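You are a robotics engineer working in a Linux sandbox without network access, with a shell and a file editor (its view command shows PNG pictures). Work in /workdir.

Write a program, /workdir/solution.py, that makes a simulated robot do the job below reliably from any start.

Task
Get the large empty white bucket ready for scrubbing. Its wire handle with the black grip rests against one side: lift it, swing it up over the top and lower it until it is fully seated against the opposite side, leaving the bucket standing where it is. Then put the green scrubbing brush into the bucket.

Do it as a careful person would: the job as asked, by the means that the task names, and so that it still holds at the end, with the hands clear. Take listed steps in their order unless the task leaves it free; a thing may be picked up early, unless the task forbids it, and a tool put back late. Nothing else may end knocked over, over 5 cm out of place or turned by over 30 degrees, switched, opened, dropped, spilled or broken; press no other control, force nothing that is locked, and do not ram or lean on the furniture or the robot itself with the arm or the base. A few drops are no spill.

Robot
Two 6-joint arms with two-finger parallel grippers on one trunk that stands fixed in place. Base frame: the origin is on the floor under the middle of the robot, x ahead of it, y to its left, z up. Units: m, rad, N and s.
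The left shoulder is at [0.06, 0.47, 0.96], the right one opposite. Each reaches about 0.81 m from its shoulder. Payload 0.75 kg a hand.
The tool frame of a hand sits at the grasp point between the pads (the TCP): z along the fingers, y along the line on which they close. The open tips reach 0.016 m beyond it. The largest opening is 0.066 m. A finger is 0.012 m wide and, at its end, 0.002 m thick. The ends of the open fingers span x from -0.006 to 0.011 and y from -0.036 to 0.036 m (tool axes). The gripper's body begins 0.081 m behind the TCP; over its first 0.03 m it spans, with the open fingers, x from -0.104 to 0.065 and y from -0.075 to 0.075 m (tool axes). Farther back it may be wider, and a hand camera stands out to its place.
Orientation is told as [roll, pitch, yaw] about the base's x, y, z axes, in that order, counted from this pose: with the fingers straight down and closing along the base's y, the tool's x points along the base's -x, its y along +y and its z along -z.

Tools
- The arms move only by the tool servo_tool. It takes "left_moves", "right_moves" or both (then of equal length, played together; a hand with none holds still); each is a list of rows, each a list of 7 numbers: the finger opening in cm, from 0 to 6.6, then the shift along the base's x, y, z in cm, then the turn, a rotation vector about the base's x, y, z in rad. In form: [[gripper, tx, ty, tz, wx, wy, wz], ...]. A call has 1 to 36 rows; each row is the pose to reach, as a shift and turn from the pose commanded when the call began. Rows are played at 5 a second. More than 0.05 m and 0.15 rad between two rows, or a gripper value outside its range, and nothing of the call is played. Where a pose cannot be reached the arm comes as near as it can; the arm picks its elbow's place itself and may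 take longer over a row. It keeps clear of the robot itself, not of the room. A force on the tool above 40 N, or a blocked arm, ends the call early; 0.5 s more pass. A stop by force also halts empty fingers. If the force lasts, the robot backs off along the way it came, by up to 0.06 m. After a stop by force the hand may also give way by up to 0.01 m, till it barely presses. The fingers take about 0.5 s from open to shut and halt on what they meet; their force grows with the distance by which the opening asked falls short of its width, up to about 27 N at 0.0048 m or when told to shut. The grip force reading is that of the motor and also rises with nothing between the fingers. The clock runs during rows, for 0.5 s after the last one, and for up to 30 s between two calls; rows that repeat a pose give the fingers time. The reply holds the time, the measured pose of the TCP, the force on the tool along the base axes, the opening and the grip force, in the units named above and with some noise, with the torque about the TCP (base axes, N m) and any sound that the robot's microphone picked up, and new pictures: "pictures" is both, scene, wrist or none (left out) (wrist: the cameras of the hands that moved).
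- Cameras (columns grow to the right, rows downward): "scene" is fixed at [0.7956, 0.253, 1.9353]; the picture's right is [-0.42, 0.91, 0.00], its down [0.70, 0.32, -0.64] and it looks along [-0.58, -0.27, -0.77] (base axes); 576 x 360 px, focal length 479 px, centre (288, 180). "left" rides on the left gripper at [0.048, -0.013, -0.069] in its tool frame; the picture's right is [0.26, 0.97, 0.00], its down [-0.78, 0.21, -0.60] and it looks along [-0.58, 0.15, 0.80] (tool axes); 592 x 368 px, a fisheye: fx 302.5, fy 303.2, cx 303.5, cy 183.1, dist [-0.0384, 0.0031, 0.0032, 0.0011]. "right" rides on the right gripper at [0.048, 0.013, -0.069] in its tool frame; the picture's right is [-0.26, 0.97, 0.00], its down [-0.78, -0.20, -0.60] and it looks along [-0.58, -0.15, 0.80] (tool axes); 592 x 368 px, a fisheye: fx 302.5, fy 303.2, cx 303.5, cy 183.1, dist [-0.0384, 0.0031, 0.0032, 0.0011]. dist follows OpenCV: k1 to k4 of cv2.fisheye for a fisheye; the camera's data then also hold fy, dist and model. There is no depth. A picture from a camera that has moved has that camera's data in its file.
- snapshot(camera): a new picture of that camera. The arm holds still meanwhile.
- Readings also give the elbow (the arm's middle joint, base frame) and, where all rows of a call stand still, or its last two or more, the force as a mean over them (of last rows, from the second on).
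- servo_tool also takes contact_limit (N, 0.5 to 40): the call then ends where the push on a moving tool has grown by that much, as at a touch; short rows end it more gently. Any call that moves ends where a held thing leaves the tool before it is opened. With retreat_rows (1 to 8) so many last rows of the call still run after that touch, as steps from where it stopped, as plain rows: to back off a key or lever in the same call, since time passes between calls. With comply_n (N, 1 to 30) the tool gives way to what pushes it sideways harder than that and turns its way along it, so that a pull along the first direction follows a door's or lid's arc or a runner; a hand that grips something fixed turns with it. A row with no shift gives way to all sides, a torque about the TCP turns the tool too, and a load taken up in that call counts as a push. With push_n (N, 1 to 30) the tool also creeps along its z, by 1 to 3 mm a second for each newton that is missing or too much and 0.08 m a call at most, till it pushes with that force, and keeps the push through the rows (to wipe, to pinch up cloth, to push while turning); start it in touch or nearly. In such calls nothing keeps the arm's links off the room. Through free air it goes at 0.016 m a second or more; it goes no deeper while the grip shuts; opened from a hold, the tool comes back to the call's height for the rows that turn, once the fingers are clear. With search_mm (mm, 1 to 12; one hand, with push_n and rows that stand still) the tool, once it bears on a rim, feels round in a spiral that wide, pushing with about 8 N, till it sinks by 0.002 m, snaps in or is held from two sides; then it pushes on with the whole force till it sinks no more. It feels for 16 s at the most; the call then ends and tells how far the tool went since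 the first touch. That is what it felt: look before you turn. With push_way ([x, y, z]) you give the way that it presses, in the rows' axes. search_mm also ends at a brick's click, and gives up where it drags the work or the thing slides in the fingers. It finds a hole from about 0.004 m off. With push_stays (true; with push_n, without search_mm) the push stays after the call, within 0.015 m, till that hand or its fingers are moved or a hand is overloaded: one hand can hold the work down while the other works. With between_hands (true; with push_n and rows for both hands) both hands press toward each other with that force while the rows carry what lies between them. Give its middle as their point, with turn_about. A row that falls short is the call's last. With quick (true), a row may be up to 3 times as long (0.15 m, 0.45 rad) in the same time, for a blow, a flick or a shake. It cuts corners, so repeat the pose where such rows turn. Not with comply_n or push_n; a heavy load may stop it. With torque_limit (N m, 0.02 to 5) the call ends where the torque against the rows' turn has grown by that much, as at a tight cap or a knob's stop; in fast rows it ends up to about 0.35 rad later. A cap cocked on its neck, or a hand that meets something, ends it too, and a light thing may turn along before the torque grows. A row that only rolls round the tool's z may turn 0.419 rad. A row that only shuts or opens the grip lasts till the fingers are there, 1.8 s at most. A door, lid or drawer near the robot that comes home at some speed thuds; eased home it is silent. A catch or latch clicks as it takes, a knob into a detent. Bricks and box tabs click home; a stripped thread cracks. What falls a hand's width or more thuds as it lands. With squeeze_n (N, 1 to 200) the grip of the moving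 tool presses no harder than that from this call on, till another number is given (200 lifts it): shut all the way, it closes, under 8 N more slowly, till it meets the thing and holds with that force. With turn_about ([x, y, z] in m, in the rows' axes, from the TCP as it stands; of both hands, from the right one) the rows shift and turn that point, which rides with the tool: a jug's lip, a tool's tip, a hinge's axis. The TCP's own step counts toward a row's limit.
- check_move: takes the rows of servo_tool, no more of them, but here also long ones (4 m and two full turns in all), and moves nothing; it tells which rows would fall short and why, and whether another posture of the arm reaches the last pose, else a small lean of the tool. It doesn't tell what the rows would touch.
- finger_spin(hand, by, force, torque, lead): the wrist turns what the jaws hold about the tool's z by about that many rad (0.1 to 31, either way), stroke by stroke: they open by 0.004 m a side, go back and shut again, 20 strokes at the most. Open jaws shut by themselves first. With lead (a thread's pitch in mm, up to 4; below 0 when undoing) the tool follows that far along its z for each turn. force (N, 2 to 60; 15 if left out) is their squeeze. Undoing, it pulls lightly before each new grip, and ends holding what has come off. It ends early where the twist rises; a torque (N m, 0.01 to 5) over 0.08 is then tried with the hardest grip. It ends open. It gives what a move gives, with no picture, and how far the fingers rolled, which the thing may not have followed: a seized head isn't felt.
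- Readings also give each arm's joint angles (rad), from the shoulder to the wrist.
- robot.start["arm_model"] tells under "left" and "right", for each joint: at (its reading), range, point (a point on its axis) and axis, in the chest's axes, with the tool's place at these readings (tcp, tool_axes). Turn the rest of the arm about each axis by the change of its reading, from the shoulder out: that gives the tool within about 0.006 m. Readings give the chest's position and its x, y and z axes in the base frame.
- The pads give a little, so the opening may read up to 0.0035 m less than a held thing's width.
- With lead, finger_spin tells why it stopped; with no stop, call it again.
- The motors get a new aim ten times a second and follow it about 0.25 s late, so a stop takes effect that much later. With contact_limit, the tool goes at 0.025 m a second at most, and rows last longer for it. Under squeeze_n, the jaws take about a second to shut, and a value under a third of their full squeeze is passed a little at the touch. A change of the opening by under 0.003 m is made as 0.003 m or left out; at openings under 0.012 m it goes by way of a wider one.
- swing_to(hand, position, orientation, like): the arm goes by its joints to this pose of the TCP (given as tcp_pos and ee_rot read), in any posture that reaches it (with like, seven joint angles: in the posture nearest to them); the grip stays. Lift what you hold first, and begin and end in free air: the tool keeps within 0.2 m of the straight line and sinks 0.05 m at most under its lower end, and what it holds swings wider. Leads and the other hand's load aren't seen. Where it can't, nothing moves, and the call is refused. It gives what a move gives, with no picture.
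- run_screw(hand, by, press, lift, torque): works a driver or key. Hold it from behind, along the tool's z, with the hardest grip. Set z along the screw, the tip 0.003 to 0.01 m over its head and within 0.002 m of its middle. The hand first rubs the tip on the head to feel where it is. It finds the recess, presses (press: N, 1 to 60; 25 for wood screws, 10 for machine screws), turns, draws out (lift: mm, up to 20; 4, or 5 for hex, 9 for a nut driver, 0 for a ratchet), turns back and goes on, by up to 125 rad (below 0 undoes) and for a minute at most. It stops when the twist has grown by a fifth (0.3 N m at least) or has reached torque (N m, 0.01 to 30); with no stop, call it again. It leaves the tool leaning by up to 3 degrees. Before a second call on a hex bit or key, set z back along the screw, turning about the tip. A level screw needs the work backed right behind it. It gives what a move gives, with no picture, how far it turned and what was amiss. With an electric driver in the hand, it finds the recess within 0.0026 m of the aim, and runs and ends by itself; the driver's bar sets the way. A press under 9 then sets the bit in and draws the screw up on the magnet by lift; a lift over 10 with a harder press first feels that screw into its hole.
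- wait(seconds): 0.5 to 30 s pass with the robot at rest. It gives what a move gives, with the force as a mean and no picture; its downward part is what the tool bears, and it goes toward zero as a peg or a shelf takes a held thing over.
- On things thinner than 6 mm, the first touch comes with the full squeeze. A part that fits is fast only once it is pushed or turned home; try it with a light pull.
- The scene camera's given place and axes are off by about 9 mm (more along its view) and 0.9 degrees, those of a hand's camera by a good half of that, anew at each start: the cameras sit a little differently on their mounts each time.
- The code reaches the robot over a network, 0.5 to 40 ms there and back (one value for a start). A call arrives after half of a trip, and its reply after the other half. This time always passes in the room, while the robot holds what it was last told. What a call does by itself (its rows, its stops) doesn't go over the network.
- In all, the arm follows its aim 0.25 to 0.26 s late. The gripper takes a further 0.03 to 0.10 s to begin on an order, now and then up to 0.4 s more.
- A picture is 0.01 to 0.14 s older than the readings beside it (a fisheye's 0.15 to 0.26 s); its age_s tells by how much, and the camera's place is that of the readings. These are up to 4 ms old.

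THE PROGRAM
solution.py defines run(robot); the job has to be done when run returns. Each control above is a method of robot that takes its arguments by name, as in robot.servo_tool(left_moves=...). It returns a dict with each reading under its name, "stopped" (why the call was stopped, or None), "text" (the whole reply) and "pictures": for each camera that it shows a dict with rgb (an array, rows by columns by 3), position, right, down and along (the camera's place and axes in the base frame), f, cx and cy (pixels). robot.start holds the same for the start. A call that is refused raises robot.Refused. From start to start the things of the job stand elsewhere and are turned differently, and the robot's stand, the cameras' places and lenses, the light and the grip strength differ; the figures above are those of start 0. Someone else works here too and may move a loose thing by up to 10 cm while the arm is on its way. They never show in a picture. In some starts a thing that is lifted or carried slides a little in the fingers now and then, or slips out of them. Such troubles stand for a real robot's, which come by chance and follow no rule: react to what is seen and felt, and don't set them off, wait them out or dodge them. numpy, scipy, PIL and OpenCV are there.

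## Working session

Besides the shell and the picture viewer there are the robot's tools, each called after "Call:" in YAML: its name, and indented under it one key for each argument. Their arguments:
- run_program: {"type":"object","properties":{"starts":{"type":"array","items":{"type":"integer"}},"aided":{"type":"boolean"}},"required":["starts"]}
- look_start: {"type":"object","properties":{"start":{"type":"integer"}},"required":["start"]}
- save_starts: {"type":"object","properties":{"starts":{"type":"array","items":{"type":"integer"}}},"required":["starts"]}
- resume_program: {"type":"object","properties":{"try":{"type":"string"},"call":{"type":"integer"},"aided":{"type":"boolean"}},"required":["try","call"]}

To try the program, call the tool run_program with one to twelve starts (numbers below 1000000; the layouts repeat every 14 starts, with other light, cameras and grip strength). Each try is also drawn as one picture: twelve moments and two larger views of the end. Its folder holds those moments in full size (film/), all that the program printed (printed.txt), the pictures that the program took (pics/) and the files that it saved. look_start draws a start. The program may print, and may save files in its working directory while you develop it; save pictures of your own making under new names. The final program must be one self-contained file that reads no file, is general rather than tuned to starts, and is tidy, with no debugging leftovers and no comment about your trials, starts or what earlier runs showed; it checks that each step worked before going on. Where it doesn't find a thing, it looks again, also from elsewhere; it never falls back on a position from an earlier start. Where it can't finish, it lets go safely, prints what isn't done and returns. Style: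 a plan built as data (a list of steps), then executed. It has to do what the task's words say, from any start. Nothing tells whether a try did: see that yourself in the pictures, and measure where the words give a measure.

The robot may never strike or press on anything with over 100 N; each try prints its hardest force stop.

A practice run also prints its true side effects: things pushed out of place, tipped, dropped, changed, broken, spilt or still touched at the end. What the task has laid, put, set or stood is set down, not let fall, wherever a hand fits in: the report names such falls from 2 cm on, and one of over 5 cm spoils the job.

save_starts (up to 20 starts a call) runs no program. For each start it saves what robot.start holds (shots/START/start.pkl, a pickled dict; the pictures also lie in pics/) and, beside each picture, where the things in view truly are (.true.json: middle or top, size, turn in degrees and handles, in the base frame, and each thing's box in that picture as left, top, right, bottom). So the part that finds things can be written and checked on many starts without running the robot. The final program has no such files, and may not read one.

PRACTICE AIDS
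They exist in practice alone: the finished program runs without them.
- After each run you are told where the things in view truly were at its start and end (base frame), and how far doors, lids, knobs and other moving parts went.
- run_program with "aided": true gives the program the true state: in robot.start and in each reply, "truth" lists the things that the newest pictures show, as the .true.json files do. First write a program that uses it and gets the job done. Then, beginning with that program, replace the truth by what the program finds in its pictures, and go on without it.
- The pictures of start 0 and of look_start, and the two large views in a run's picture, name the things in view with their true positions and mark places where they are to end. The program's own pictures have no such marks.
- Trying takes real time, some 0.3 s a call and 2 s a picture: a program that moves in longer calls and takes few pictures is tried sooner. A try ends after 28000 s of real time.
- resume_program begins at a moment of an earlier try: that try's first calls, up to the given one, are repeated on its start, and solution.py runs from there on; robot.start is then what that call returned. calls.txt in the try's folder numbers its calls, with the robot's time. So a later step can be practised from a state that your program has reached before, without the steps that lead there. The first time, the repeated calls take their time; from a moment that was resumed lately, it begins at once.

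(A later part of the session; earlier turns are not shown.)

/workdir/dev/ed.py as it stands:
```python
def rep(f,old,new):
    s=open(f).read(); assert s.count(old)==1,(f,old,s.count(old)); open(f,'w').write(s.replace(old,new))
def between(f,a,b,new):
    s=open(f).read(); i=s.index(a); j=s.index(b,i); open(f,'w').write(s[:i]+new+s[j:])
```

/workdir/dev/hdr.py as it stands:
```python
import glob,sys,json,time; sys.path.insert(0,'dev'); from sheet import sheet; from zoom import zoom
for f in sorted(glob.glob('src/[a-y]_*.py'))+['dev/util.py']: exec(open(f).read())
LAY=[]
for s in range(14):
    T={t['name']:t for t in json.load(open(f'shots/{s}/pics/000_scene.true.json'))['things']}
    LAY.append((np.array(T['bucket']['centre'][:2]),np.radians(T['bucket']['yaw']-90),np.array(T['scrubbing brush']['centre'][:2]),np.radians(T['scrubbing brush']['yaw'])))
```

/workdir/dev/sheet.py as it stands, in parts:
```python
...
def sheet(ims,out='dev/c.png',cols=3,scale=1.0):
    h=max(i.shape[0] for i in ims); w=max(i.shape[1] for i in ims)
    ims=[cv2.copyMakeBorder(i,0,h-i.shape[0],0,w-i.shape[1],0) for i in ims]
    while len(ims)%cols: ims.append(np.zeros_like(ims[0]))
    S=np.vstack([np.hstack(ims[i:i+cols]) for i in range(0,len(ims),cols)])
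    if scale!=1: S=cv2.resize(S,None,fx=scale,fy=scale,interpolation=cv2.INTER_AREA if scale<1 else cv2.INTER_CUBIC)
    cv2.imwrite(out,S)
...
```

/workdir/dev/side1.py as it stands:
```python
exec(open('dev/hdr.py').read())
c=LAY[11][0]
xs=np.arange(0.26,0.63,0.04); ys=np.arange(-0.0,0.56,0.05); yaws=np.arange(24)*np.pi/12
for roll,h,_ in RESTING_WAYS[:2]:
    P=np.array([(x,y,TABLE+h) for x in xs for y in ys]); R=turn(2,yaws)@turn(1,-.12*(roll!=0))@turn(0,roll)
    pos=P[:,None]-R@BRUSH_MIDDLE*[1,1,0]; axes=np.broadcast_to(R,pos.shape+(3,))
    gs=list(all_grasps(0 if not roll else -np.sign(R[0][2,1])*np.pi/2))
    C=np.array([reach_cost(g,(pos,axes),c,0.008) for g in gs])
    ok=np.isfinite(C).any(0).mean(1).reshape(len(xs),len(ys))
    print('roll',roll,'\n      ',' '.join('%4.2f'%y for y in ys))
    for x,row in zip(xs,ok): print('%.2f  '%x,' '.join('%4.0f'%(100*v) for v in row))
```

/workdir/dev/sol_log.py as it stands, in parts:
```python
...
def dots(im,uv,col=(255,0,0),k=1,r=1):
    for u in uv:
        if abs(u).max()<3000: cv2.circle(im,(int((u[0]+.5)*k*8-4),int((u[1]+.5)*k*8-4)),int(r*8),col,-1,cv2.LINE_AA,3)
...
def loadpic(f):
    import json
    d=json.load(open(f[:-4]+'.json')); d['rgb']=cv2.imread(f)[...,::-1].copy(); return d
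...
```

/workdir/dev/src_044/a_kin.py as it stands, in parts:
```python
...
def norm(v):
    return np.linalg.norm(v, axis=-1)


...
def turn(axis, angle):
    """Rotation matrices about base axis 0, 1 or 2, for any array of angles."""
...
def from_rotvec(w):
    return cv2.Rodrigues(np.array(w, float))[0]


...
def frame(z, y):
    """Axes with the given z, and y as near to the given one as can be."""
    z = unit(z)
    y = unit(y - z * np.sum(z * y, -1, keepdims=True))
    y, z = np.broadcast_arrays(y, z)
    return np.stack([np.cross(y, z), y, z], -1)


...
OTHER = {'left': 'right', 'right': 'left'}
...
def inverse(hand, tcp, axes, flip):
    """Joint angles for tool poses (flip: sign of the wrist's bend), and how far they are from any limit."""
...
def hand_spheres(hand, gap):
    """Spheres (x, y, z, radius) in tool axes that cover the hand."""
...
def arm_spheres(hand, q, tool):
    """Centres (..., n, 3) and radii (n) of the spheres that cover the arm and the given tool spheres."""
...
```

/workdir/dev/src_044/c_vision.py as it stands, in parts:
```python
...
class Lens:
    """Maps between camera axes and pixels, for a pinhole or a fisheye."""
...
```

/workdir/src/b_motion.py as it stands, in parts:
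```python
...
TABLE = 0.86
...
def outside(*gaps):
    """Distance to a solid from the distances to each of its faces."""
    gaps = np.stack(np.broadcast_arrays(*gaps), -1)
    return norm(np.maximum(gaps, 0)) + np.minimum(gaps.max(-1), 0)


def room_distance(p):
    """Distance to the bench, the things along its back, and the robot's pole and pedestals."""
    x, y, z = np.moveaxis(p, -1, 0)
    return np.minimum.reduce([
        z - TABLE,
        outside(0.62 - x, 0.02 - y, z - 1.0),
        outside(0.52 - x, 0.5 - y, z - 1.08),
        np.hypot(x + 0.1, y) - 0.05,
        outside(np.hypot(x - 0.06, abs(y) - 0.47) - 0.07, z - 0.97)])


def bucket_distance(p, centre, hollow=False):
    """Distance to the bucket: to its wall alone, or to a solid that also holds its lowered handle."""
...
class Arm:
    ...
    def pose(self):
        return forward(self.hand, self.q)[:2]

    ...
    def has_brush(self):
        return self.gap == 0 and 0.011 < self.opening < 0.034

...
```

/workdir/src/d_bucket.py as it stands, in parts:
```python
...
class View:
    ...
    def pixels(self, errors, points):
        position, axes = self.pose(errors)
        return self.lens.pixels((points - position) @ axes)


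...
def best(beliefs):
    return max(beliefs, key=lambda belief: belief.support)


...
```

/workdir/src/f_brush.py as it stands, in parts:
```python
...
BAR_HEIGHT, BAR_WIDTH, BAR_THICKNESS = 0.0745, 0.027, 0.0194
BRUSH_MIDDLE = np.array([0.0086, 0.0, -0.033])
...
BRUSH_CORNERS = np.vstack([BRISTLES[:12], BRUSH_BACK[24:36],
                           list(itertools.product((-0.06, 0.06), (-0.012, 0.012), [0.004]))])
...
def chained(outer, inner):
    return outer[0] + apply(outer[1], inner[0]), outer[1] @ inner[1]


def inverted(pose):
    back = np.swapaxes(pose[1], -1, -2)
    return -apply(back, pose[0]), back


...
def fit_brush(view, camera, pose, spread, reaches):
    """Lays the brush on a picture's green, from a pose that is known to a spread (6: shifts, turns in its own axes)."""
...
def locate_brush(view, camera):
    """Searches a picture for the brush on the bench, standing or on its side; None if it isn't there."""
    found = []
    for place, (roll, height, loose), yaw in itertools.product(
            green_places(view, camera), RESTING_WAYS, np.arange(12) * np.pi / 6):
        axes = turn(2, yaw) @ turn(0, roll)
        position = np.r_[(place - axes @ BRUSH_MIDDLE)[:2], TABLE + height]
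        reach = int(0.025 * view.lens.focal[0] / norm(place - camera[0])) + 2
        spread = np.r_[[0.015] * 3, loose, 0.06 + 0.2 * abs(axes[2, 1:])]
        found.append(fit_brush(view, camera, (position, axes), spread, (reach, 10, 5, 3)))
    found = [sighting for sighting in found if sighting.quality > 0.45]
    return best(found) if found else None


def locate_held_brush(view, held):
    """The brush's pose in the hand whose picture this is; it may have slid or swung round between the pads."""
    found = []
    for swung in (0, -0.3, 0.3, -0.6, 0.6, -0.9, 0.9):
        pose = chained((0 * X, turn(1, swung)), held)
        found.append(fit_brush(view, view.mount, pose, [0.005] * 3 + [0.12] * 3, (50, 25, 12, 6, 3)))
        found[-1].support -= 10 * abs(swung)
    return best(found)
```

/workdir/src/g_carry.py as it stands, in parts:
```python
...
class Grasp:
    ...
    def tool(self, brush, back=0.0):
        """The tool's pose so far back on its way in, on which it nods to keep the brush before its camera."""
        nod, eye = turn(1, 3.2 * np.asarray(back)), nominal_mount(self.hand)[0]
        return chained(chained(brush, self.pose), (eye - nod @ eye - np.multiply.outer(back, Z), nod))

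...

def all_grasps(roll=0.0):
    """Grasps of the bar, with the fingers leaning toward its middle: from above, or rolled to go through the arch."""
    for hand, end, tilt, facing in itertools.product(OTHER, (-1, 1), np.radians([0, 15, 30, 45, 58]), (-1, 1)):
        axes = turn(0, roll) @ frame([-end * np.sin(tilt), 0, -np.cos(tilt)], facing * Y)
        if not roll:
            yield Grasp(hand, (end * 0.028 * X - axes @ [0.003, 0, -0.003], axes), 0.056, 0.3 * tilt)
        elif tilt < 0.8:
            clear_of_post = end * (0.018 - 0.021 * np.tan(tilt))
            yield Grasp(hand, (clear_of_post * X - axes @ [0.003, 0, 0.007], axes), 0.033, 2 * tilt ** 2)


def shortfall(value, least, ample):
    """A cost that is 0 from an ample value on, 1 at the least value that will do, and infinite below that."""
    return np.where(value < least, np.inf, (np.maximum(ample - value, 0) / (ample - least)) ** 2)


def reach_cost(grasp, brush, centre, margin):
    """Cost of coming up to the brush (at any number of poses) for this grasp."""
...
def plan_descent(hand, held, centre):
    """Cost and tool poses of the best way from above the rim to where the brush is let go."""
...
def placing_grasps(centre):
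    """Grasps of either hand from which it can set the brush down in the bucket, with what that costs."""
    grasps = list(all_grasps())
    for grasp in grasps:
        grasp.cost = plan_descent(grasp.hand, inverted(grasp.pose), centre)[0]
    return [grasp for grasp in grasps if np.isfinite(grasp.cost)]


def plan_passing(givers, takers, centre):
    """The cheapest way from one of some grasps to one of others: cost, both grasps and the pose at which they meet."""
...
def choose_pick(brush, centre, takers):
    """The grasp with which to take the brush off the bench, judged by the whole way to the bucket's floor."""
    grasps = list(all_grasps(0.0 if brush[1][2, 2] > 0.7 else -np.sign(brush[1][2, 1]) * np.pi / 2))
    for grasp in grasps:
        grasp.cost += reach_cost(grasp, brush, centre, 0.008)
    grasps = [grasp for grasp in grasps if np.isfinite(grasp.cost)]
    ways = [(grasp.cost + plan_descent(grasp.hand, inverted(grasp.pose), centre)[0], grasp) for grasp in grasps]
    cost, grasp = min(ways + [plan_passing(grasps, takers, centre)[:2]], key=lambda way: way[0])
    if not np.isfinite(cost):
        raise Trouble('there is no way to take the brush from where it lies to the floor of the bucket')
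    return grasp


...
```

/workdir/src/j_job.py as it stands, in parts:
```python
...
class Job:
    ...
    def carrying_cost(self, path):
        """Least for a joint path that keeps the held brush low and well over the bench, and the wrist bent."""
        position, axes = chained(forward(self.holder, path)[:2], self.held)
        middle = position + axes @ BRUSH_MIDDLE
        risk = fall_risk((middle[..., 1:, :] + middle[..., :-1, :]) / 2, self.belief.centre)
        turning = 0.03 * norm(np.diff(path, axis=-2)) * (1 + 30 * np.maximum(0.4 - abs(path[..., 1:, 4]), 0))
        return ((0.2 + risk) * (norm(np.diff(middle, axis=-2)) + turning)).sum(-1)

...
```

```bash
cd /workdir; cat > dev/side2.py <<'E'
exec(open('dev/hdr.py').read())
def desc(g):
    z=g.pose[1][:,2]; return '%s x%+.0f t%+.0f cam%+d'%(g.hand[0],g.pose[0][0]*1000,np.degrees(np.arcsin(-z[0])),np.sign(g.pose[1][0,0]))
c=LAY[11][0]
for p,e in (([0.496,0.387,0.882],[-102,-8,-39]),([0.535,0.355,0.883],[-103,-7,-47])):
    R=Rotation.from_euler('xyz',e,degrees=True).as_matrix(); brush=(p-R@BRUSH_MIDDLE,R); print(p,brush[0])
    for g in all_grasps(-np.sign(R[2,1])*np.pi/2):
        if g.hand!='left': continue
        q,room=inverse(g.hand,*g.tool(brush,np.array([0,.05,.1])),1); C,r=arm_spheres(g.hand,q,hand_spheres(g.hand,g.gap)[:12]); d=room_distance(C)-r; i=np.unravel_index(d.argmin(),d.shape)
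        print('  ',desc(g),'%.1f'%reach_cost(g,brush,c,.008),'room',room,'dq %.2f'%abs(np.diff(q,axis=0)).max(),'clear %.3f'%d.min(),i[1]-10,C[i], q[0])
E
python3 dev/side2.py
```

```text
[0.496, 0.387, 0.882] [0.51  0.417 0.874]
   l x-21 t-0 cam+1 inf room [0.756 0.837 0.907] dq 0.13 clear -0.039 0 [0.535 0.518 1.033] [ 0.025  0.41   1.646 -0.276  1.133 -2.298]
   l x-15 t-0 cam-1 inf room [0.8   0.799 0.537] dq 0.26 clear -0.037 4 [0.542 0.513 1.034] [ 0.017  0.422  1.623 -0.275  1.142  0.833]
   l x-17 t-15 cam+1 inf room [0.762 0.782 0.829] dq 0.16 clear -0.025 0 [0.521 0.506 0.945] [ 0.097  0.335  1.824 -0.553  0.912 -2.049]
   l x-11 t-15 cam-1 inf room [0.77  0.925 0.827] dq 0.23 clear -0.026 4 [0.522 0.505 0.946] [ 0.088  0.342  1.803 -0.547  0.92   1.075]
   l x-12 t-30 cam+1 inf room [0.629 0.707 0.796] dq 0.17 clear -0.012 0 [0.508 0.514 0.934] [ 0.163  0.308  1.981 -0.965  0.779 -1.651]
   l x-7 t-30 cam-1 inf room [0.634 0.783 0.93 ] dq 0.29 clear -0.013 4 [0.509 0.513 0.935] [ 0.155  0.309  1.962 -0.953  0.784  1.466]
   l x-4 t-45 cam+1 inf room [0.649 0.769 0.716] dq 0.16 clear -0.009 7 [0.405 0.51  0.881] [ 0.211  0.341  2.1   -1.455  0.799 -1.169]
   l x+0 t-45 cam-1 inf room [0.647 0.687 0.794] dq 0.35 clear -0.004 4 [0.5   0.516 0.919] [ 0.204  0.335  2.086 -1.44   0.797  1.945]
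   l x+15 t-0 cam+1 inf room [0.689 0.76  0.823] dq 0.12 clear -0.020 0 [0.562 0.496 1.038] [-0.024  0.486  1.5   -0.27   1.189 -2.365]
   l x+21 t-0 cam-1 inf room [0.722 0.714 0.455] dq 0.28 clear -0.014 4 [0.569 0.49  1.039] [-0.032  0.499  1.473 -0.269  1.199  0.766]
   l x+11 t+15 cam+1 inf room [0.571 0.599 0.619] dq 0.10 clear 0.001 7 [0.495 0.482 1.058] [-0.085  0.612  1.279 -0.097  1.471 -2.483]
   l x+17 t+15 cam-1 inf room [0.593 0.411 0.066] dq 0.34 clear -0.020 7 [0.617 0.363 1.01 ] [-0.092  0.629  1.25  -0.098  1.481  0.65 ]
   l x+7 t+30 cam+1 inf room [0.438 0.441 0.405] dq 0.14 clear -0.010 0 [0.606 0.445 0.989] [-0.139  0.766  1.044  0.041  1.761 -2.531]
   l x+12 t+30 cam-1 inf room [ 0.427  0.047 -0.302] dq 0.41 clear -0.042 7 [0.632 0.342 0.978] [-0.145  0.787  1.011  0.039  1.772  0.605]
   l x-0 t+45 cam+1 inf room [ 0.155  0.085 -0.189] dq 0.34 clear -0.031 5 [0.636 0.351 0.985] [-0.184  0.937  0.808  0.179  2.044 -2.517]
   l x+4 t+45 cam-1 inf room [ 0.142 -0.287 -0.419] dq 0.56 clear -0.032 7 [0.622 0.329 0.937] [-0.189  0.963  0.771  0.177  2.057  0.621]
[0.535, 0.355, 0.883] [0.553 0.383 0.875]
   l x-21 t-0 cam+1 inf room [0.635 0.713 0.774] dq 0.13 clear -0.006 7 [0.496 0.502 1.033] [-0.045  0.587  1.34  -0.256  1.298 -2.273]
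   l x-15 t-0 cam-1 inf room [0.621 0.598 0.342] dq 0.28 clear -0.016 7 [0.606 0.365 0.997] [-0.054  0.601  1.313 -0.256  1.309  0.857]
   l x-17 t-15 cam+1 inf room [0.722 0.812 0.885] dq 0.15 clear -0.031 0 [0.567 0.507 1.02 ] [ 0.022  0.5    1.541 -0.503  1.065 -2.075]
   l x-11 t-15 cam-1 inf room [0.713 0.739 0.673] dq 0.23 clear -0.025 4 [0.574 0.501 1.024] [ 0.014  0.508  1.518 -0.5    1.074  1.051]
   l x-12 t-30 cam+1 inf room [0.754 0.804 0.885] dq 0.17 clear -0.045 0 [0.541 0.529 0.998] [ 0.084  0.46   1.712 -0.852  0.904 -1.76 ]
   l x-7 t-30 cam-1 inf room [0.759 0.822 0.864] dq 0.24 clear -0.048 4 [0.547 0.524 1.003] [ 0.077  0.463  1.692 -0.843  0.911  1.361]
   l x-4 t-45 cam+1 inf room [0.718 0.819 0.877] dq 0.16 clear -0.037 0 [0.538 0.513 0.941] [ 0.129  0.474  1.843 -1.283  0.868 -1.356]
   l x+0 t-45 cam-1 inf room [0.719 0.788 0.905] dq 0.30 clear -0.034 4 [0.542 0.51  0.947] [ 0.123  0.471  1.827 -1.271  0.869  1.761]
   l x+15 t-0 cam+1 inf room [0.547 0.627 0.688] dq 0.12 clear -0.021 0 [0.617 0.442 0.996] [-0.093  0.675  1.167 -0.255  1.369 -2.34 ]
   l x+21 t-0 cam-1 inf room [0.53  0.484 0.181] dq 0.34 clear -0.028 7 [0.63  0.339 1.002] [-0.101  0.692  1.134 -0.255  1.383  0.79 ]
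   l x+11 t+15 cam+1 inf room [0.388 0.423 0.327] dq 0.11 clear -0.032 0 [0.628 0.416 0.955] [-0.153  0.833  0.875 -0.083  1.682 -2.429]
   l x+17 t+15 cam-1 inf room [ 0.364 -0.189 -0.189] dq 0.62 clear -0.050 7 [0.643 0.317 0.98 ] [-0.16   0.858  0.832 -0.085  1.7    0.704]
   l x+7 t+30 cam+1 inf room [ 0.024 -0.189 -0.189] dq 0.21 clear -0.042 0 [0.638 0.402 0.948] [-0.206  1.093  0.42   0.077  2.077 -2.432]
   l x+12 t+30 cam-1 inf room [-0.163 -0.189 -0.28 ] dq 0.17 clear -0.060 7 [0.65  0.299 0.952] [-0.213  1.19   0.233  0.078  2.167  0.711]
   l x-0 t+45 cam+1 inf room [-0.189 -0.189 -0.189] dq 0.13 clear -0.036 0 [0.632 0.377 0.988] [-0.251  1.248  0.207  0.279  2.333 -2.341]
   l x+4 t+45 cam-1 inf room [-0.189 -0.267 -0.386] dq 0.22 clear -0.038 7 [0.628 0.294 0.915] [-0.257  1.255  0.207  0.273  2.328  0.791]
```

View /workdir/runs/048_start5009/film.png

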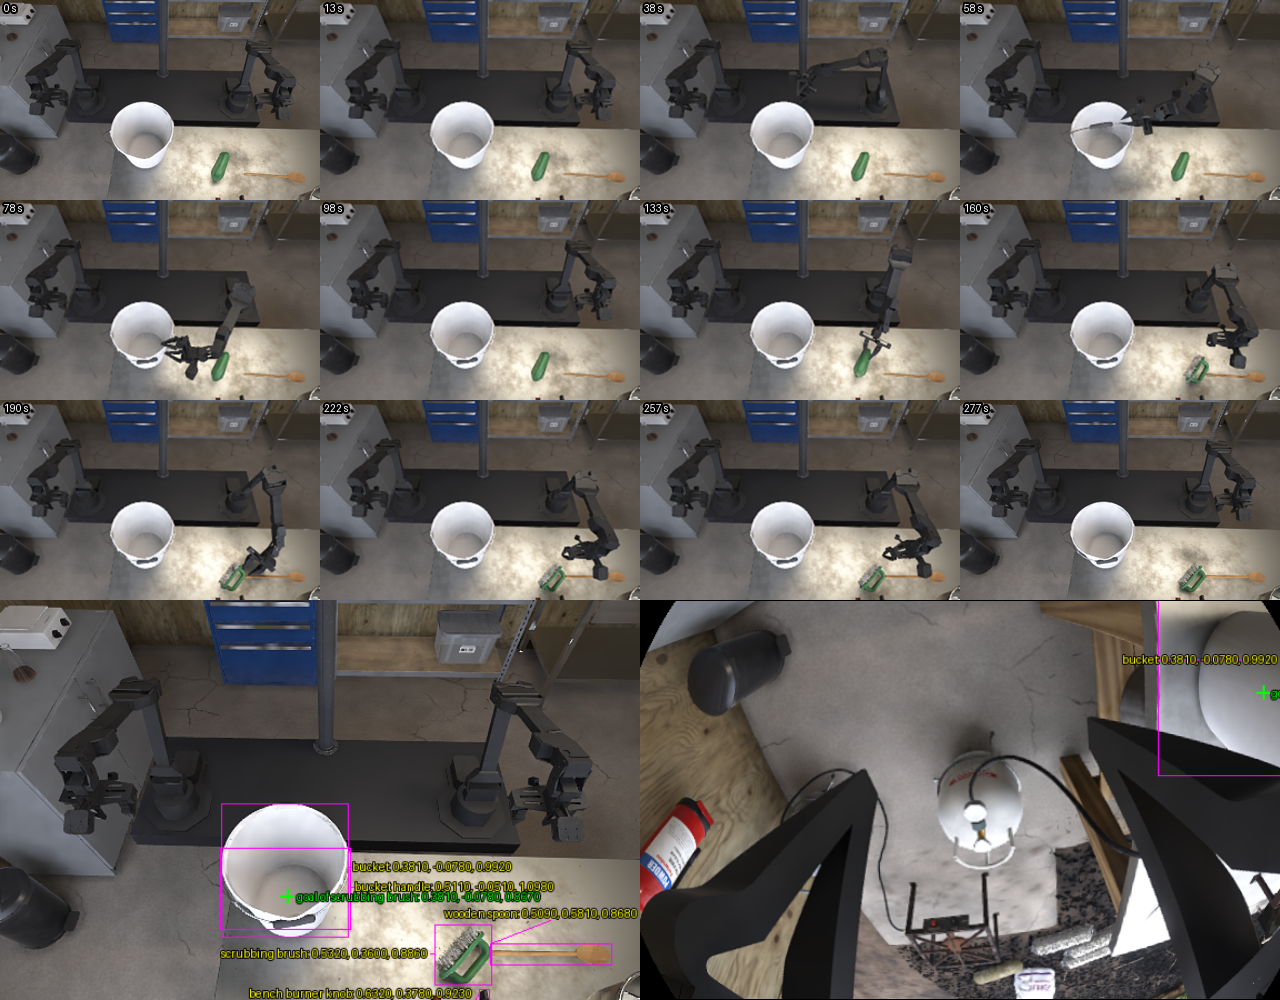

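```bash
cd /workdir; cat > dev/t2.py <<'E'
exec(open('dev/hdr.py').read())
ims=[]
for s in range(14):
    p=loadpic(f'shots/{s}/pics/000_left.png'); L=Lens(p); pos=np.array(p['position']); R=frame(p['along'],p['down'])
    im=(255*(p['rgb'][...,::-1]/255)**.7).astype(np.uint8).copy()
    t=np.linspace(0,1,40)[:,None]
    def line(a,b,c): dots(im,L.pixels((np.array(a)+(np.array(b)-a)*t-pos)@R),c,1,.8)
    line([.52,.5,TABLE],[.52,.8,TABLE],(0,0,255)); line([.52,.5,TABLE],[.8,.5,TABLE],(0,0,255)); line([.52,.6,TABLE],[.8,.6,TABLE],(0,255,255)); line([.62,.02,TABLE],[.62,.8,TABLE],(255,0,0))
    ims.append(im); T={t['name']:t for t in json.load(open(f'shots/{s}/pics/000_scene.true.json'))['things']}
    print(s,[(k[:6],v['centre'][:2]) for k,v in T.items() if 'handle' not in k])
sheet(ims,cols=4,scale=.8)
E
python3 dev/t2.py
```

```text
0 [('scrubb', [0.365, 0.089]), ('bucket', [0.458, -0.17]), ('wooden', [0.481, 0.48])]
1 [('scrubb', [0.505, 0.128]), ('bucket', [0.437, -0.142]), ('wooden', [0.545, 0.426])]
2 [('scrubb', [0.336, 0.31]), ('bucket', [0.372, 0.032]), ('wooden', [0.472, 0.53]), ('bench ', [0.632, 0.328])]
3 [('scrubb', [0.387, 0.36]), ('bucket', [0.444, -0.087]), ('wooden', [0.56, 0.58])]
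4 [('scrubb', [0.391, 0.277]), ('bucket', [0.482, -0.099])]
5 [('scrubb', [0.431, 0.307]), ('bucket', [0.437, -0.084]), ('wooden', [0.545, 0.539]), ('bench ', [0.632, 0.378])]
6 [('scrubb', [0.38, 0.24]), ('bucket', [0.438, -0.015]), ('wooden', [0.469, 0.63]), ('bench ', [0.632, 0.428]), ('bench ', [0.634, 0.32])]
7 [('scrubb', [0.368, 0.398]), ('bucket', [0.445, -0.079]), ('wooden', [0.516, 0.58]), ('bench ', [0.632, 0.378])]
8 [('scrubb', [0.442, 0.282]), ('bucket', [0.442, -0.084]), ('wooden', [0.49, 0.53])]
9 [('scrubb', [0.494, 0.234]), ('bucket', [0.49, -0.046]), ('wooden', [0.55, 0.58])]
10 [('scrubb', [0.343, 0.272]), ('bucket', [0.405, -0.015]), ('wooden', [0.452, 0.63]), ('bench ', [0.632, 0.428]), ('bench ', [0.634, 0.32])]
11 [('scrubb', [0.473, 0.309]), ('bucket', [0.381, -0.079]), ('wooden', [0.505, 0.58]), ('bench ', [0.632, 0.378])]
12 [('scrubb', [0.341, 0.161]), ('bucket', [0.479, -0.095]), ('wooden', [0.542, 0.53])]
13 [('scrubb', [0.41, 0.336]), ('bucket', [0.46, 0.01]), ('wooden', [0.545, 0.589]), ('bench ', [0.632, 0.428])]
```

View /workdir/dev/c.png

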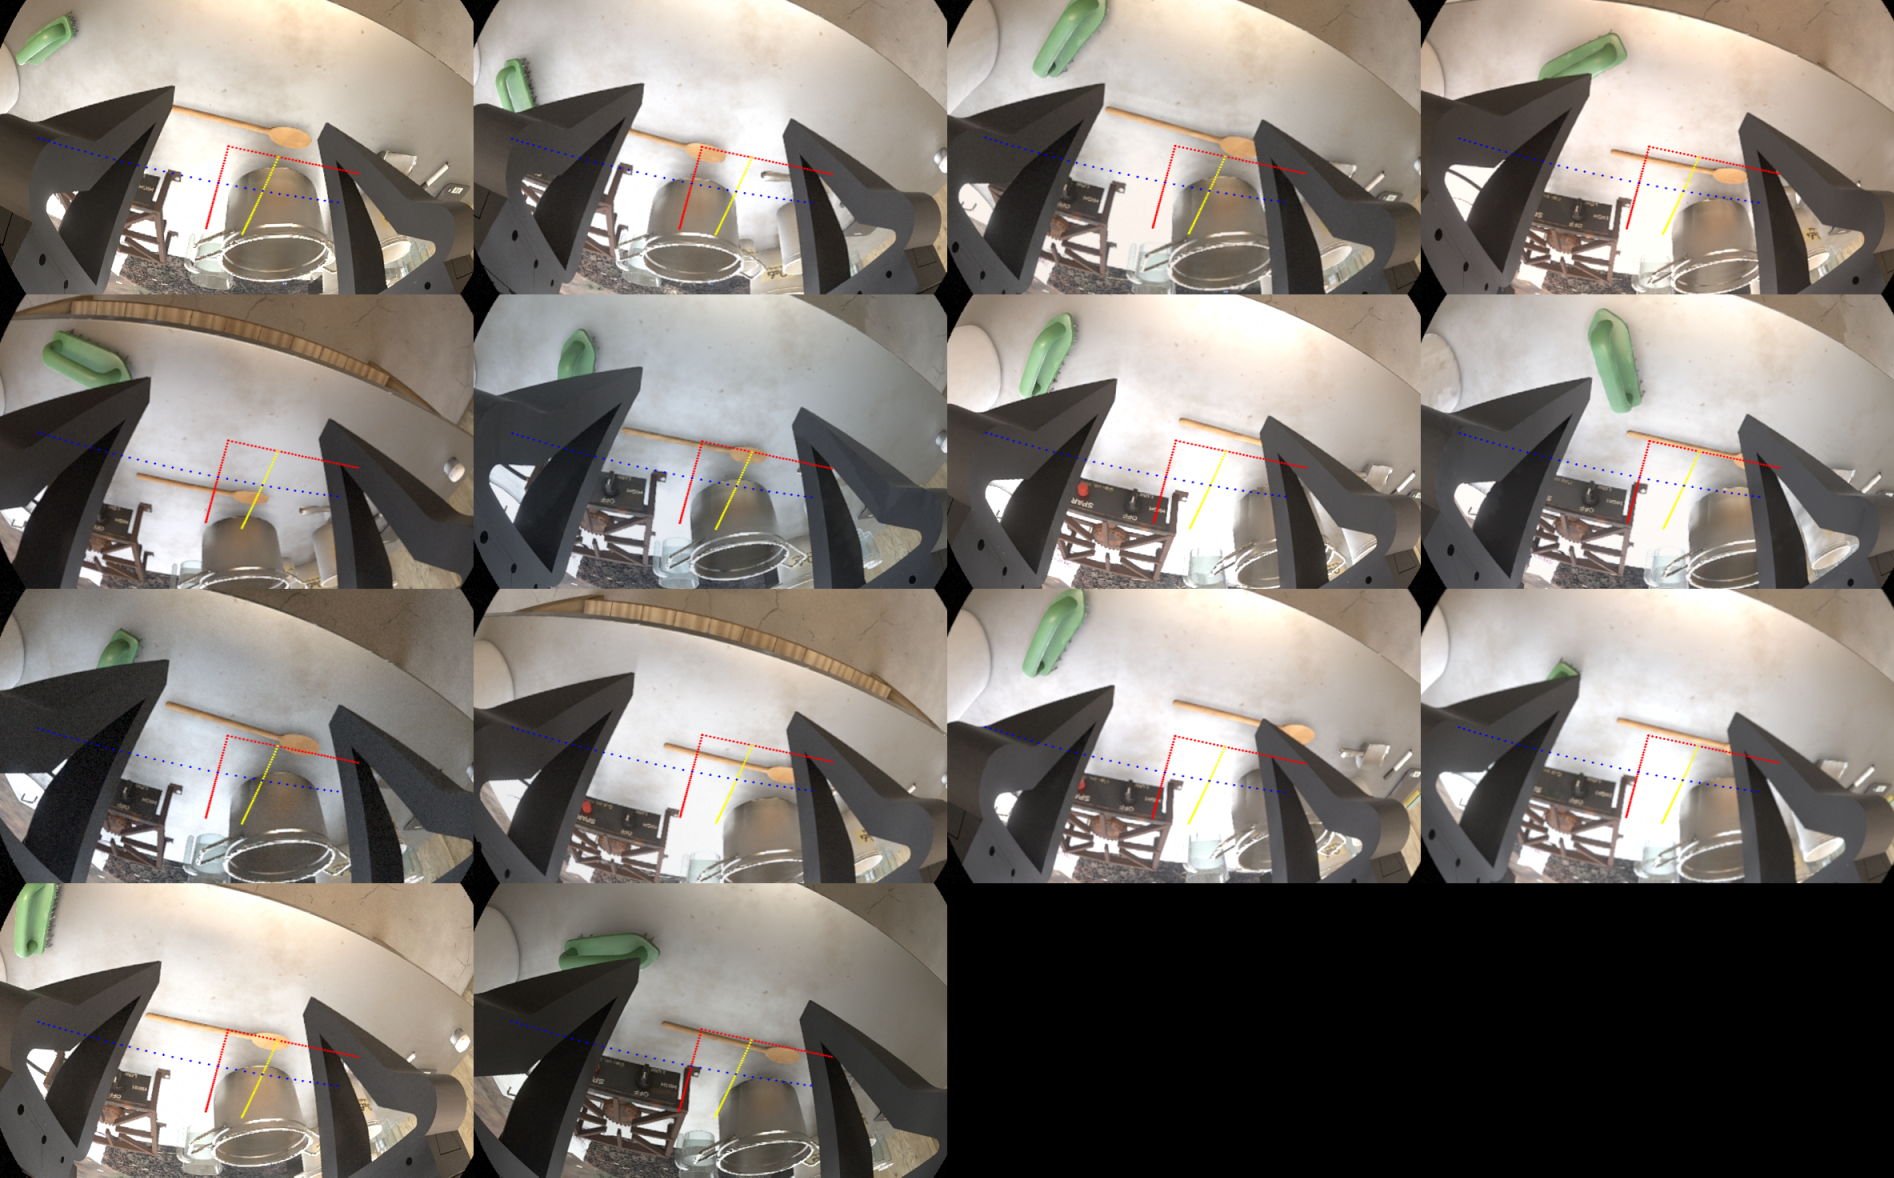

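```bash
cd /workdir; cat > dev/t.py <<'E'
from ed import *
rep('src/b_motion.py',"outside(0.52 - x, 0.5 - y, z - 1.08),","outside(outside(0.64 - x, 0.6 - y) - 0.1, z - 1.07),")
rep('src/j_job.py','''        turning = 0.03 * norm(np.diff(path, axis=-2)) * (1 + 30 * np.maximum(0.4 - abs(path[..., 1:, 4]), 0))
''','''        straight = np.maximum(0.4 - abs(path[..., 1:, 4]), 0) + np.maximum(0.8 - path[..., 1:, 2], 0)
        turning = 0.03 * norm(np.diff(path, axis=-2)) * (1 + 30 * straight)
''')
rep('src/j_job.py','well over the bench, and the wrist bent.','well over the bench, and wrist and elbow bent.')
E
python3 -c "
import sys; sys.path.insert(0,'dev'); exec(open('dev/t.py').read())"
python3 dev/side1.py | tail -12
cat > dev/side0.py <<'E'
exec(open('dev/hdr.py').read())
for s in map(int,sys.argv[1:]):
    c=LAY[s][0]; T=placing_grasps(c)
    for roll in (np.pi/2,-np.pi/2):
        out=[]
        for g in all_grasps(roll):
            if g.hand!='left': continue
            g.cost=0; out.append(min(plan_descent(g.hand,inverted(g.pose),c)[0],plan_passing([g],T,c)[0]))
        print(s,' '.join('%4.1f'%o for o in out))
E
python3 dev/side0.py 0 1 2 3 4 5 6 > /tmp/a.txt & python3 dev/side0.py 7 8 9 10 11 12 13 > /tmp/b.txt; wait; cat /tmp/a.txt /tmp/b.txt
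```

```text
roll 1.8 
       -0.00 0.05 0.10 0.15 0.20 0.25 0.30 0.35 0.40 0.45 0.50 0.55
0.26     46   71   92  100  100  100  100  100  100  100  100  100
0.30      4   46   83  100  100  100  100  100  100  100  100  100
0.34      0   25   79   96  100  100  100  100  100  100  100  100
0.38      0   29   79   88  100  100  100  100  100  100  100  100
0.42      0   38   71   83  100  100  100  100  100  100  100  100
0.46      0   38   62   75   88  100  100  100  100  100   92   92
0.50      0   46   54   67   75   88   92   92   88   83   75   79
0.54      8   46   50   58   67   75   79   75   71   58   58   50
0.58      4   17   42   46   54   58   62   67   62   54   33   12
0.62      0    4    8   21   25   25   25   25   21   12    0    0
0  3.1  3.1  2.6  2.7  2.7  2.7  2.6  2.9  3.1  2.7  2.5  2.3  2.3  2.3  2.3  2.3
0  2.9  3.3  2.5  2.7  2.5  2.6  2.4  2.5  2.9  2.7  2.4  2.3  2.3  2.4  2.6  2.4
1  3.1  3.2  2.9  3.0  3.3  3.1  3.0  3.3  3.3  2.7  2.6  2.3  2.3  2.3  2.3  2.3
1  2.9  3.5  2.5  2.9  2.5  2.5  2.5  2.5  3.0  2.9  2.8  2.7  2.9  2.9  2.9  2.9
2  7.8  7.8  7.4  7.4  7.5  7.6  7.5  7.5  inf  6.9  7.8  6.5  6.4  6.3  6.3  6.4
2  8.3  inf  7.7  8.5  7.7  7.7  7.6  7.6  6.1  6.4  6.0  6.1  6.0  6.0  6.0  6.1
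3  5.0  4.6  4.6  4.6  4.6  4.6  4.7  4.6  4.2  4.1  4.2  3.9  4.0  3.9  3.9  3.8
3  4.6  4.7  4.3  4.6  4.3  4.6  4.3  4.3  4.0  4.4  4.0  4.0  4.0  4.0  4.0  4.3
4  5.9  5.5  5.4  5.4  5.5  5.4  5.5  5.5  4.8  4.7  4.8  4.5  4.7  4.4  4.5  4.3
4  5.6  5.7  5.3  5.6  5.2  5.5  5.1  5.3  4.5  5.0  4.5  4.5  4.5  4.6  4.6  4.7
5  4.9  4.4  4.4  4.4  4.5  4.4  4.6  4.4  4.3  4.2  4.2  3.8  3.8  3.8  3.8  3.7
5  4.4  4.8  4.3  4.7  4.3  4.4  4.3  4.3  3.9  4.6  3.9  4.1  4.1  4.2  4.1  4.1
6  8.1  8.0  7.8  7.5  7.6  7.7  7.9  7.8  6.5  6.1  6.4  6.1  6.1  6.1  6.1  6.2
6  8.2  8.5  8.1  8.4  8.0  8.0  7.6  7.7  6.1  6.4  6.1  6.0  6.0  6.0  6.0  6.0
7  5.3  4.9  4.9  4.9  4.9  4.9  5.0  4.9  4.5  4.3  4.4  4.4  4.3  4.3  4.3  4.2
7  4.9  5.1  4.7  5.0  4.6  4.9  4.7  4.7  4.2  4.6  4.1  4.1  4.1  4.2  4.1  4.3
8  5.0  4.6  4.6  4.6  4.7  4.6  4.8  4.6  4.3  4.1  4.3  4.0  4.0  3.9  3.9  3.9
8  4.6  4.8  4.4  4.8  4.4  4.6  4.4  4.4  4.0  4.4  4.0  4.0  4.0  4.0  4.0  4.1
9  8.3  8.3  8.0  8.1  8.2  8.1  8.1  8.1  6.7  6.6  6.5  6.5  6.5  6.5  6.5  6.4
9  8.6  8.7  8.4  8.6  8.2  8.4  8.2  8.4  6.2  6.4  6.0  6.0  6.0  6.0  6.1  6.2
10  6.8  6.4  6.6  6.4  6.4  6.6  6.5  6.7  6.1  5.6  6.0  5.6  5.6  5.5  5.5  5.5
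10  6.7  7.2  6.7  7.1  6.5  6.7  6.5  6.6  5.4  5.8  5.3  5.3  5.5  5.3  5.5  5.3
11  4.0  3.8  3.5  3.7  3.8  3.7  3.7  3.8  3.7  3.4  3.2  3.1  3.1  2.9  3.1  2.9
11  3.7  3.9  3.2  3.4  3.1  3.3  3.1  3.2  3.6  3.9  3.5  3.5  3.5  3.5  3.5  3.6
12  5.9  5.5  5.4  5.4  5.6  5.4  5.6  5.5  4.8  4.8  4.8  4.5  4.7  4.5  4.5  4.4
12  5.6  5.7  5.3  5.6  5.2  5.5  5.2  5.3  4.5  4.9  4.5  4.5  4.5  4.6  4.6  4.8
13  9.8  9.5  9.7  9.6  9.6  9.8  9.5  9.8  8.1  8.1  8.0  8.1  8.0  8.1  7.8  7.8
13 10.3 11.3 10.1 10.5 10.0 10.1  9.7  9.6  7.6  7.9  7.6  7.6  7.6  7.6  7.6  7.8
```

```bash
cd /workdir; cat > dev/side1.py <<'E'
exec(open('dev/hdr.py').read())
c=LAY[11][0]
xs=np.arange(0.30,0.6,0.04); ys=np.arange(0.05,0.52,0.05); yaws=np.arange(24)*np.pi/12
def back_grasps(side,rolls):
    for hand,roll,tilt,facing in itertools.product(OTHER,rolls,np.radians([-45,-30,-15,0,15,30,45]),(-1,1)):
        axes=turn(0,side*roll)@frame([np.sin(tilt),0,-np.cos(tilt)],facing*Y)
        yield Grasp(hand,(np.array([0.005,-side*0.018,-0.0565])-axes@[0.003,0,0],axes),0.056)
def top_grasps(rolls):
    for hand, roll,end, tilt, facing in itertools.product(OTHER, rolls,(-1, 1), np.radians([0, 15, 30, 45, 58]), (-1, 1)):
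        axes = turn(0, roll) @ frame([-end * np.sin(tilt), 0, -np.cos(tilt)], facing * Y)
        yield Grasp(hand, (end * 0.028 * X - axes @ [0.003, 0, -0.003], axes), 0.056, 0.3 * tilt)
def cover(roll,h,gs):
    P=np.array([(x,y,TABLE+h) for x in xs for y in ys]); R=turn(2,yaws)@turn(1,-.12*(roll!=0))@turn(0,roll)
    pos=P[:,None]-R@BRUSH_MIDDLE*[1,1,0]; axes=np.broadcast_to(R,pos.shape+(3,))
    possible=bucket_distance(pos[...,None,:]+BRUSH_CORNERS@np.swapaxes(axes,-1,-2),c).min(-1)>-0.015
    return np.isfinite([reach_cost(g,(pos,axes),c,0.008) for g in gs]).any(0)|~possible
def show(tag,*oks):
    print(tag)
    for i,x in enumerate(xs): print('%.2f  '%x,' | '.join(' '.join('%3.0f'%(100*v) for v in ok.mean(1).reshape(len(xs),-1)[i]) for ok in oks))
s=-1
A=cover(1.8,.017,list(all_grasps(s*np.pi/2))); B=cover(1.8,.017,list(back_grasps(s,[np.pi/2]))); C=cover(1.8,.017,list(back_grasps(s,[1.85]))); D=cover(1.8,.017,list(back_grasps(s,[1.25])))
print(ys); show('bar | back90 | back 90,106',A,B,B|C); show('back 72,90,106 | + bar',B|C|D,A|B|C|D)
U=cover(0,BAR_HEIGHT,list(top_grasps([0]))); V=cover(0,BAR_HEIGHT,list(top_grasps([-.45,.45]))); show('upright | rolled',U,U|V)
E
python3 dev/side1.py
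```

```text
[0.05 0.1  0.15 0.2  0.25 0.3  0.35 0.4  0.45 0.5 ]
bar | back90 | back 90,106
0.30    88  83 100 100 100 100 100 100 100 100 |  88  83 100 100 100 100 100 100 100 100 |  88  92 100 100 100 100 100 100 100 100
0.34   100  79  96 100 100 100 100 100 100 100 | 100  79 100 100 100 100 100 100 100 100 | 100  83 100 100 100 100 100 100 100 100
0.38   100  83  88 100 100 100 100 100 100 100 | 100  67 100 100 100 100 100 100 100 100 | 100  75 100 100 100 100 100 100 100 100
0.42    96  75  83 100 100 100 100 100 100 100 |  96  67 100 100 100 100 100 100 100 100 |  96  79 100 100 100 100 100 100 100 100
0.46    79  62  75  88 100 100 100 100 100  92 |  79  62  92 100 100 100 100 100 100 100 |  79  75 100 100 100 100 100 100 100 100
0.50    75  54  67  75  88  92  92  88  83  75 |  62  62  79 100 100 100 100 100 100  88 |  67  83 100 100 100 100 100 100 100  96
0.54    46  50  58  67  75  79  75  71  58  58 |  12  42  67  75  83  88  92  92  67  54 |  25  58  92  92  96  96  96  96  83  71
0.58    17  42  46  54  58  62  67  62  54  33 |   4  21  42  50  50  54  58  50  33  17 |  17  33  54  62  62  62  62  54  38  21
back 72,90,106 | + bar
0.30    88 100 100 100 100 100 100 100 100 100 |  88 100 100 100 100 100 100 100 100 100
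0.34   100  92 100 100 100 100 100 100 100 100 | 100  96 100 100 100 100 100 100 100 100
0.38   100  79 100 100 100 100 100 100 100 100 | 100  92 100 100 100 100 100 100 100 100
0.42    96  88 100 100 100 100 100 100 100 100 |  96  92 100 100 100 100 100 100 100 100
0.46    79  92 100 100 100 100 100 100 100 100 |  79  92 100 100 100 100 100 100 100 100
0.50    71  96 100 100 100 100 100 100 100 100 |  83  96 100 100 100 100 100 100 100 100
0.54    50  83 100 100 100 100 100 100 100  79 |  71  83 100 100 100 100 100 100 100  88
0.58    21  50  62  71  71  71  71  67  54  25 |  33  71  79  88  88  88  88  83  75  46
upright | rolled
0.30    83 100 100 100 100 100 100 100 100 100 |  92 100 100 100 100 100 100 100 100 100
0.34    83  92 100 100 100 100 100 100 100 100 |  83 100 100 100 100 100 100 100 100 100
0.38   100  83 100 100 100 100 100 100 100 100 | 100 100 100 100 100 100 100 100 100 100
0.42    83  67 100 100 100 100 100 100 100 100 |  83 100 100 100 100 100 100 100 100 100
0.46    75  58 100 100 100 100 100 100 100 100 |  83 100 100 100 100 100 100 100 100 100
0.50    62  50 100 100 100 100 100 100 100 100 |  75 100 100 100 100 100 100 100 100 100
0.54    17  33  58  75  92  92  92  92  71  71 |  62 100 100 100 100 100 100 100 100 100
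0.58    17  29  50  58  67  75  67  62  54  42 |  75 100 100 100 100 100 100 100 100  79
```

```bash
cd /workdir; cat > dev/t.py <<'E'
from ed import *
between('src/g_carry.py','def all_grasps(roll=0.0):','def shortfall','''def bar_grasps(rolls):
    """Grasps from above near either end of the bar, with the fingers leaning toward its middle."""
    tilts = np.radians([0, 15, 30, 45, 58])
    for hand, roll, end, tilt, facing in itertools.product(OTHER, rolls, (-1, 1), tilts, (-1, 1)):
        axes = turn(0, roll) @ frame([-end * np.sin(tilt), 0, -np.cos(tilt)], facing * Y)
        yield Grasp(hand, (end * 0.028 * X - axes @ [0.003, 0, -0.003], axes), 0.056, 0.3 * tilt + 10 * abs(roll))


def back_grasps(side):
    """Grasps of back and bristles from one side (the sign of its y), with a finger in the arch."""
    tilts = np.radians(np.arange(-45, 46, 15))
    for hand, lean, tilt, facing in itertools.product(OTHER, (-0.3, 0, 0.28), tilts, (-1, 1)):
        axes = turn(0, -side * (np.pi / 2 + lean)) @ frame([np.sin(tilt), 0, -np.cos(tilt)], facing * Y)
        yield Grasp(hand, ([0.005, side * 0.018, -0.0565] - 0.003 * axes[:, 0], axes), 0.062, tilt ** 2 + 5 * abs(lean))


''')
rep('src/g_carry.py',"grasps = list(all_grasps())","grasps = list(bar_grasps([0]))")
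rep('src/g_carry.py','''list(all_grasps(0.0 if brush[1][2, 2] > 0.7 else -np.sign(brush[1][2, 1]) * np.pi / 2))''','''list(bar_grasps([0, -0.45, 0.45]) if brush[1][2, 2] > 0.7 else back_grasps(np.sign(brush[1][2, 1])))''')
rep('src/b_motion.py','0.011 < self.opening < 0.034','0.011 < self.opening < 0.042')
between('src/f_brush.py',"    for swung in (0, -0.3","    return best(found)\n\x00" if 0 else "        found.append(fit_brush(view, view.mount",'''    for swung in np.vstack([np.outer([0, -0.3, 0.3, -0.6, 0.6, -0.9, 0.9], Y), np.outer([-0.3, 0.3], X)]):
        pose = chained((0 * X, from_rotvec(swung)), held)
''')
rep('src/f_brush.py',"10 * abs(swung)","10 * norm(swung)")
E
python3 -c "
import sys; sys.path.insert(0,'dev'); exec(open('dev/t.py').read())"
cat > dev/side0.py <<'E'
exec(open('dev/hdr.py').read())
for s in map(int,sys.argv[1:]):
    c=LAY[s][0]; T=placing_grasps(c)
    for gs in (list(back_grasps(1))[:42:3],list(bar_grasps([.45]))[:20]):
        out=[]
        for g in gs:
            g.cost=0; out.append(min(plan_descent(g.hand,inverted(g.pose),c)[0],plan_passing([g],T,c)[0]))
        print(s,' '.join('%4.1f'%o for o in out))
E
python3 dev/side0.py 0 2 4 6 > /tmp/a.txt & python3 dev/side0.py 9 10 11 13 > /tmp/b.txt; wait; cat /tmp/a.txt /tmp/b.txt
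python3 dev/plan14.py 0 1 2 3 4 5 6 > /tmp/a.txt & python3 dev/plan14.py 7 8 9 10 11 12 13 > /tmp/b.txt; wait; cat /tmp/a.txt /tmp/b.txt | sed -e 's/array//g'
```

```text
0  3.2  2.3  inf  inf  2.6  2.7  2.5  2.9  3.3  3.1  2.4  2.6  3.0  3.4
0  5.0  6.8  4.1  5.3  3.1  3.1  2.9  3.0  2.4  2.6  inf  5.2  5.0  3.0  3.8  2.8  2.8  2.2  2.2  2.2
2  6.1  6.3  inf  inf  7.4  6.2  6.9  7.5  5.5  6.3  5.5  5.3  5.1  5.7
2  3.0  4.0  2.9  2.2  3.8  2.2  4.8  2.9  5.2  3.9  4.1  3.8  3.3  3.4  3.0  4.6  3.9  5.9  5.0  6.1
4  4.9  4.7  inf  inf  5.6  4.9  5.0  5.4  6.9  6.3  4.8  4.8  5.7  6.3
4  6.5  8.1  5.7  6.6  5.3  5.9  5.2  5.3  5.1  5.1  inf  6.0  5.8  4.5  4.8  4.3  4.4  4.4  4.3  4.3
6  6.1  6.2  inf  inf  8.2  6.1  6.9  7.6  8.9  8.5  6.4  6.5  7.7  9.0
6  7.8  9.6  5.2  8.1  5.8  7.5  6.4  5.3  6.2  5.1  inf  7.2  7.0  6.1  6.1  6.1  6.1  6.1  6.0  6.1
9  6.3  6.2  inf  inf  8.5  6.3  6.8  7.6 10.8  9.2  6.5  6.6  7.7  9.1
9  8.5 10.2  8.5  8.5  8.1  8.2  8.1  8.1  7.9  8.2  inf  7.1  7.1  6.3  6.3  6.3  6.3  6.3  6.3  6.3
10  5.5  5.6  inf  inf  7.0  5.7  5.9  6.3  8.3  7.5  5.6  5.6  6.4  7.1
10  6.2  9.2  4.5  6.9  5.1  5.2  6.0  3.8  5.7  4.5  inf  6.8  6.6  5.6  5.7  5.5  5.5  5.4  5.4  5.4
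11  3.8  3.6  inf  inf  3.3  3.8  3.7  3.8  3.8  3.7  3.4  3.7  3.8  4.2
11  5.6  7.6  4.7  5.8  4.0  4.3  3.6  3.9  3.4  3.9  inf  5.7  5.3  3.5  4.2  3.4  3.4  2.9  2.9  2.9
13  7.7  7.9  inf  inf 10.4  7.9  8.5  8.7 11.5 11.1  8.0  8.0  8.8 11.6
13  7.6  inf  5.0  9.3  5.5  6.2  6.3  4.5  5.9  4.9  inf  8.1  7.8  7.8  7.8  7.0  7.1  7.7  7.0  7.6
0 pick l end-1 t58 cam-in 0.8 direct inf pass 3.3 ('r end+1 t15 cam-out', '1.2 apart 0.016', ([0.39, 0.1 , 1.  ]), ([  46.,   23., -113.])) 9.1s
1 pick l end-1 t58 cam-in 0.5 direct inf pass 3.2 ('r end+1 t15 cam-out', '1.2 apart 0.016', ([0.39, 0.15, 1.  ]), ([ 69.,   0., -90.])) 8.6s
2 pick l end-1 t0 cam-in 0.1 direct 2.6 pass 8.4 ('r end+1 t58 cam-out', '5.5 apart 0.015', ([0.39, 0.1 , 1.24]), ([ 46.,   0., -90.])) 20.2s
3 pick l end-1 t45 cam-in 0.3 direct inf pass 4.7 ('r end+1 t30 cam-out', '2.7 apart 0.028', ([0.39, 0.2 , 1.  ]), ([ 69.,   0., -90.])) 9.6s
4 pick l end+1 t45 cam-in 0.2 direct inf pass 4.7 ('r end-1 t30 cam-out', '2.7 apart 0.028', ([0.39, 0.15, 1.  ]), ([-46., -23.,  68.])) 10.3s
5 pick l end+1 t58 cam-in 0.6 direct inf pass 4.4 ('r end-1 t15 cam-out', '1.9 apart 0.016', ([0.345, 0.2  , 1.   ]), ([-46., -23.,  90.])) 9.2s
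6 pick l end+1 t30 cam-in 0.3 direct 7.1 pass 6.2 ('r end-1 t45 cam-out', '3.6 apart 0.027', ([0.3, 0.2, 1. ]), ([-23., -23.,  45.])) 15.9s
7 pick l end+1 t45 cam-in 0.3 direct inf pass 4.6 ('r end-1 t30 cam-out', '2.4 apart 0.028', ([0.39, 0.2 , 1.  ]), ([-69.,   0.,  90.])) 9.7s
8 pick l end-1 t58 cam-in 0.9 direct inf pass 5.4 ('r end+1 t30 cam-out', '2.8 apart 0.027', ([0.39, 0.2 , 1.  ]), ([ 69.,   0., -90.])) 8.8s
9 pick l end-1 t15 cam-in 0.1 direct inf pass 8.2 ('r end+1 t58 cam-out', '6.0 apart 0.028', ([0.39, 0.2 , 1.  ]), ([  23.,   23., -135.])) 9.1s
10 pick l end-1 t0 cam-in 0.0 direct 5.6 pass 7.9 ('r end+1 t58 cam-out', '5.2 apart 0.015', ([0.39, 0.1 , 1.24]), ([ 46.,   0., -90.])) 18.5s
11 pick l end-1 t58 cam-in 0.9 direct 7.6 pass 4.4 ('r end+1 t15 cam-out', '1.4 apart 0.016', ([0.3, 0.2, 1. ]), ([ 46.,  23., -90.])) 14.6s
12 pick l end+1 t45 cam-in 0.2 direct inf pass 4.8 ('r end-1 t30 cam-out', '2.7 apart 0.028', ([0.39, 0.15, 1.  ]), ([-46., -23.,  68.])) 9.4s
13 pick l end+1 t15 cam-in 0.1 direct 6.0 pass 7.7 ('r end-1 t58 cam-out', '5.1 apart 0.028', ([0.435, 0.05 , 1.24 ]), ([-46.,   0.,  68.])) 17.7s
```

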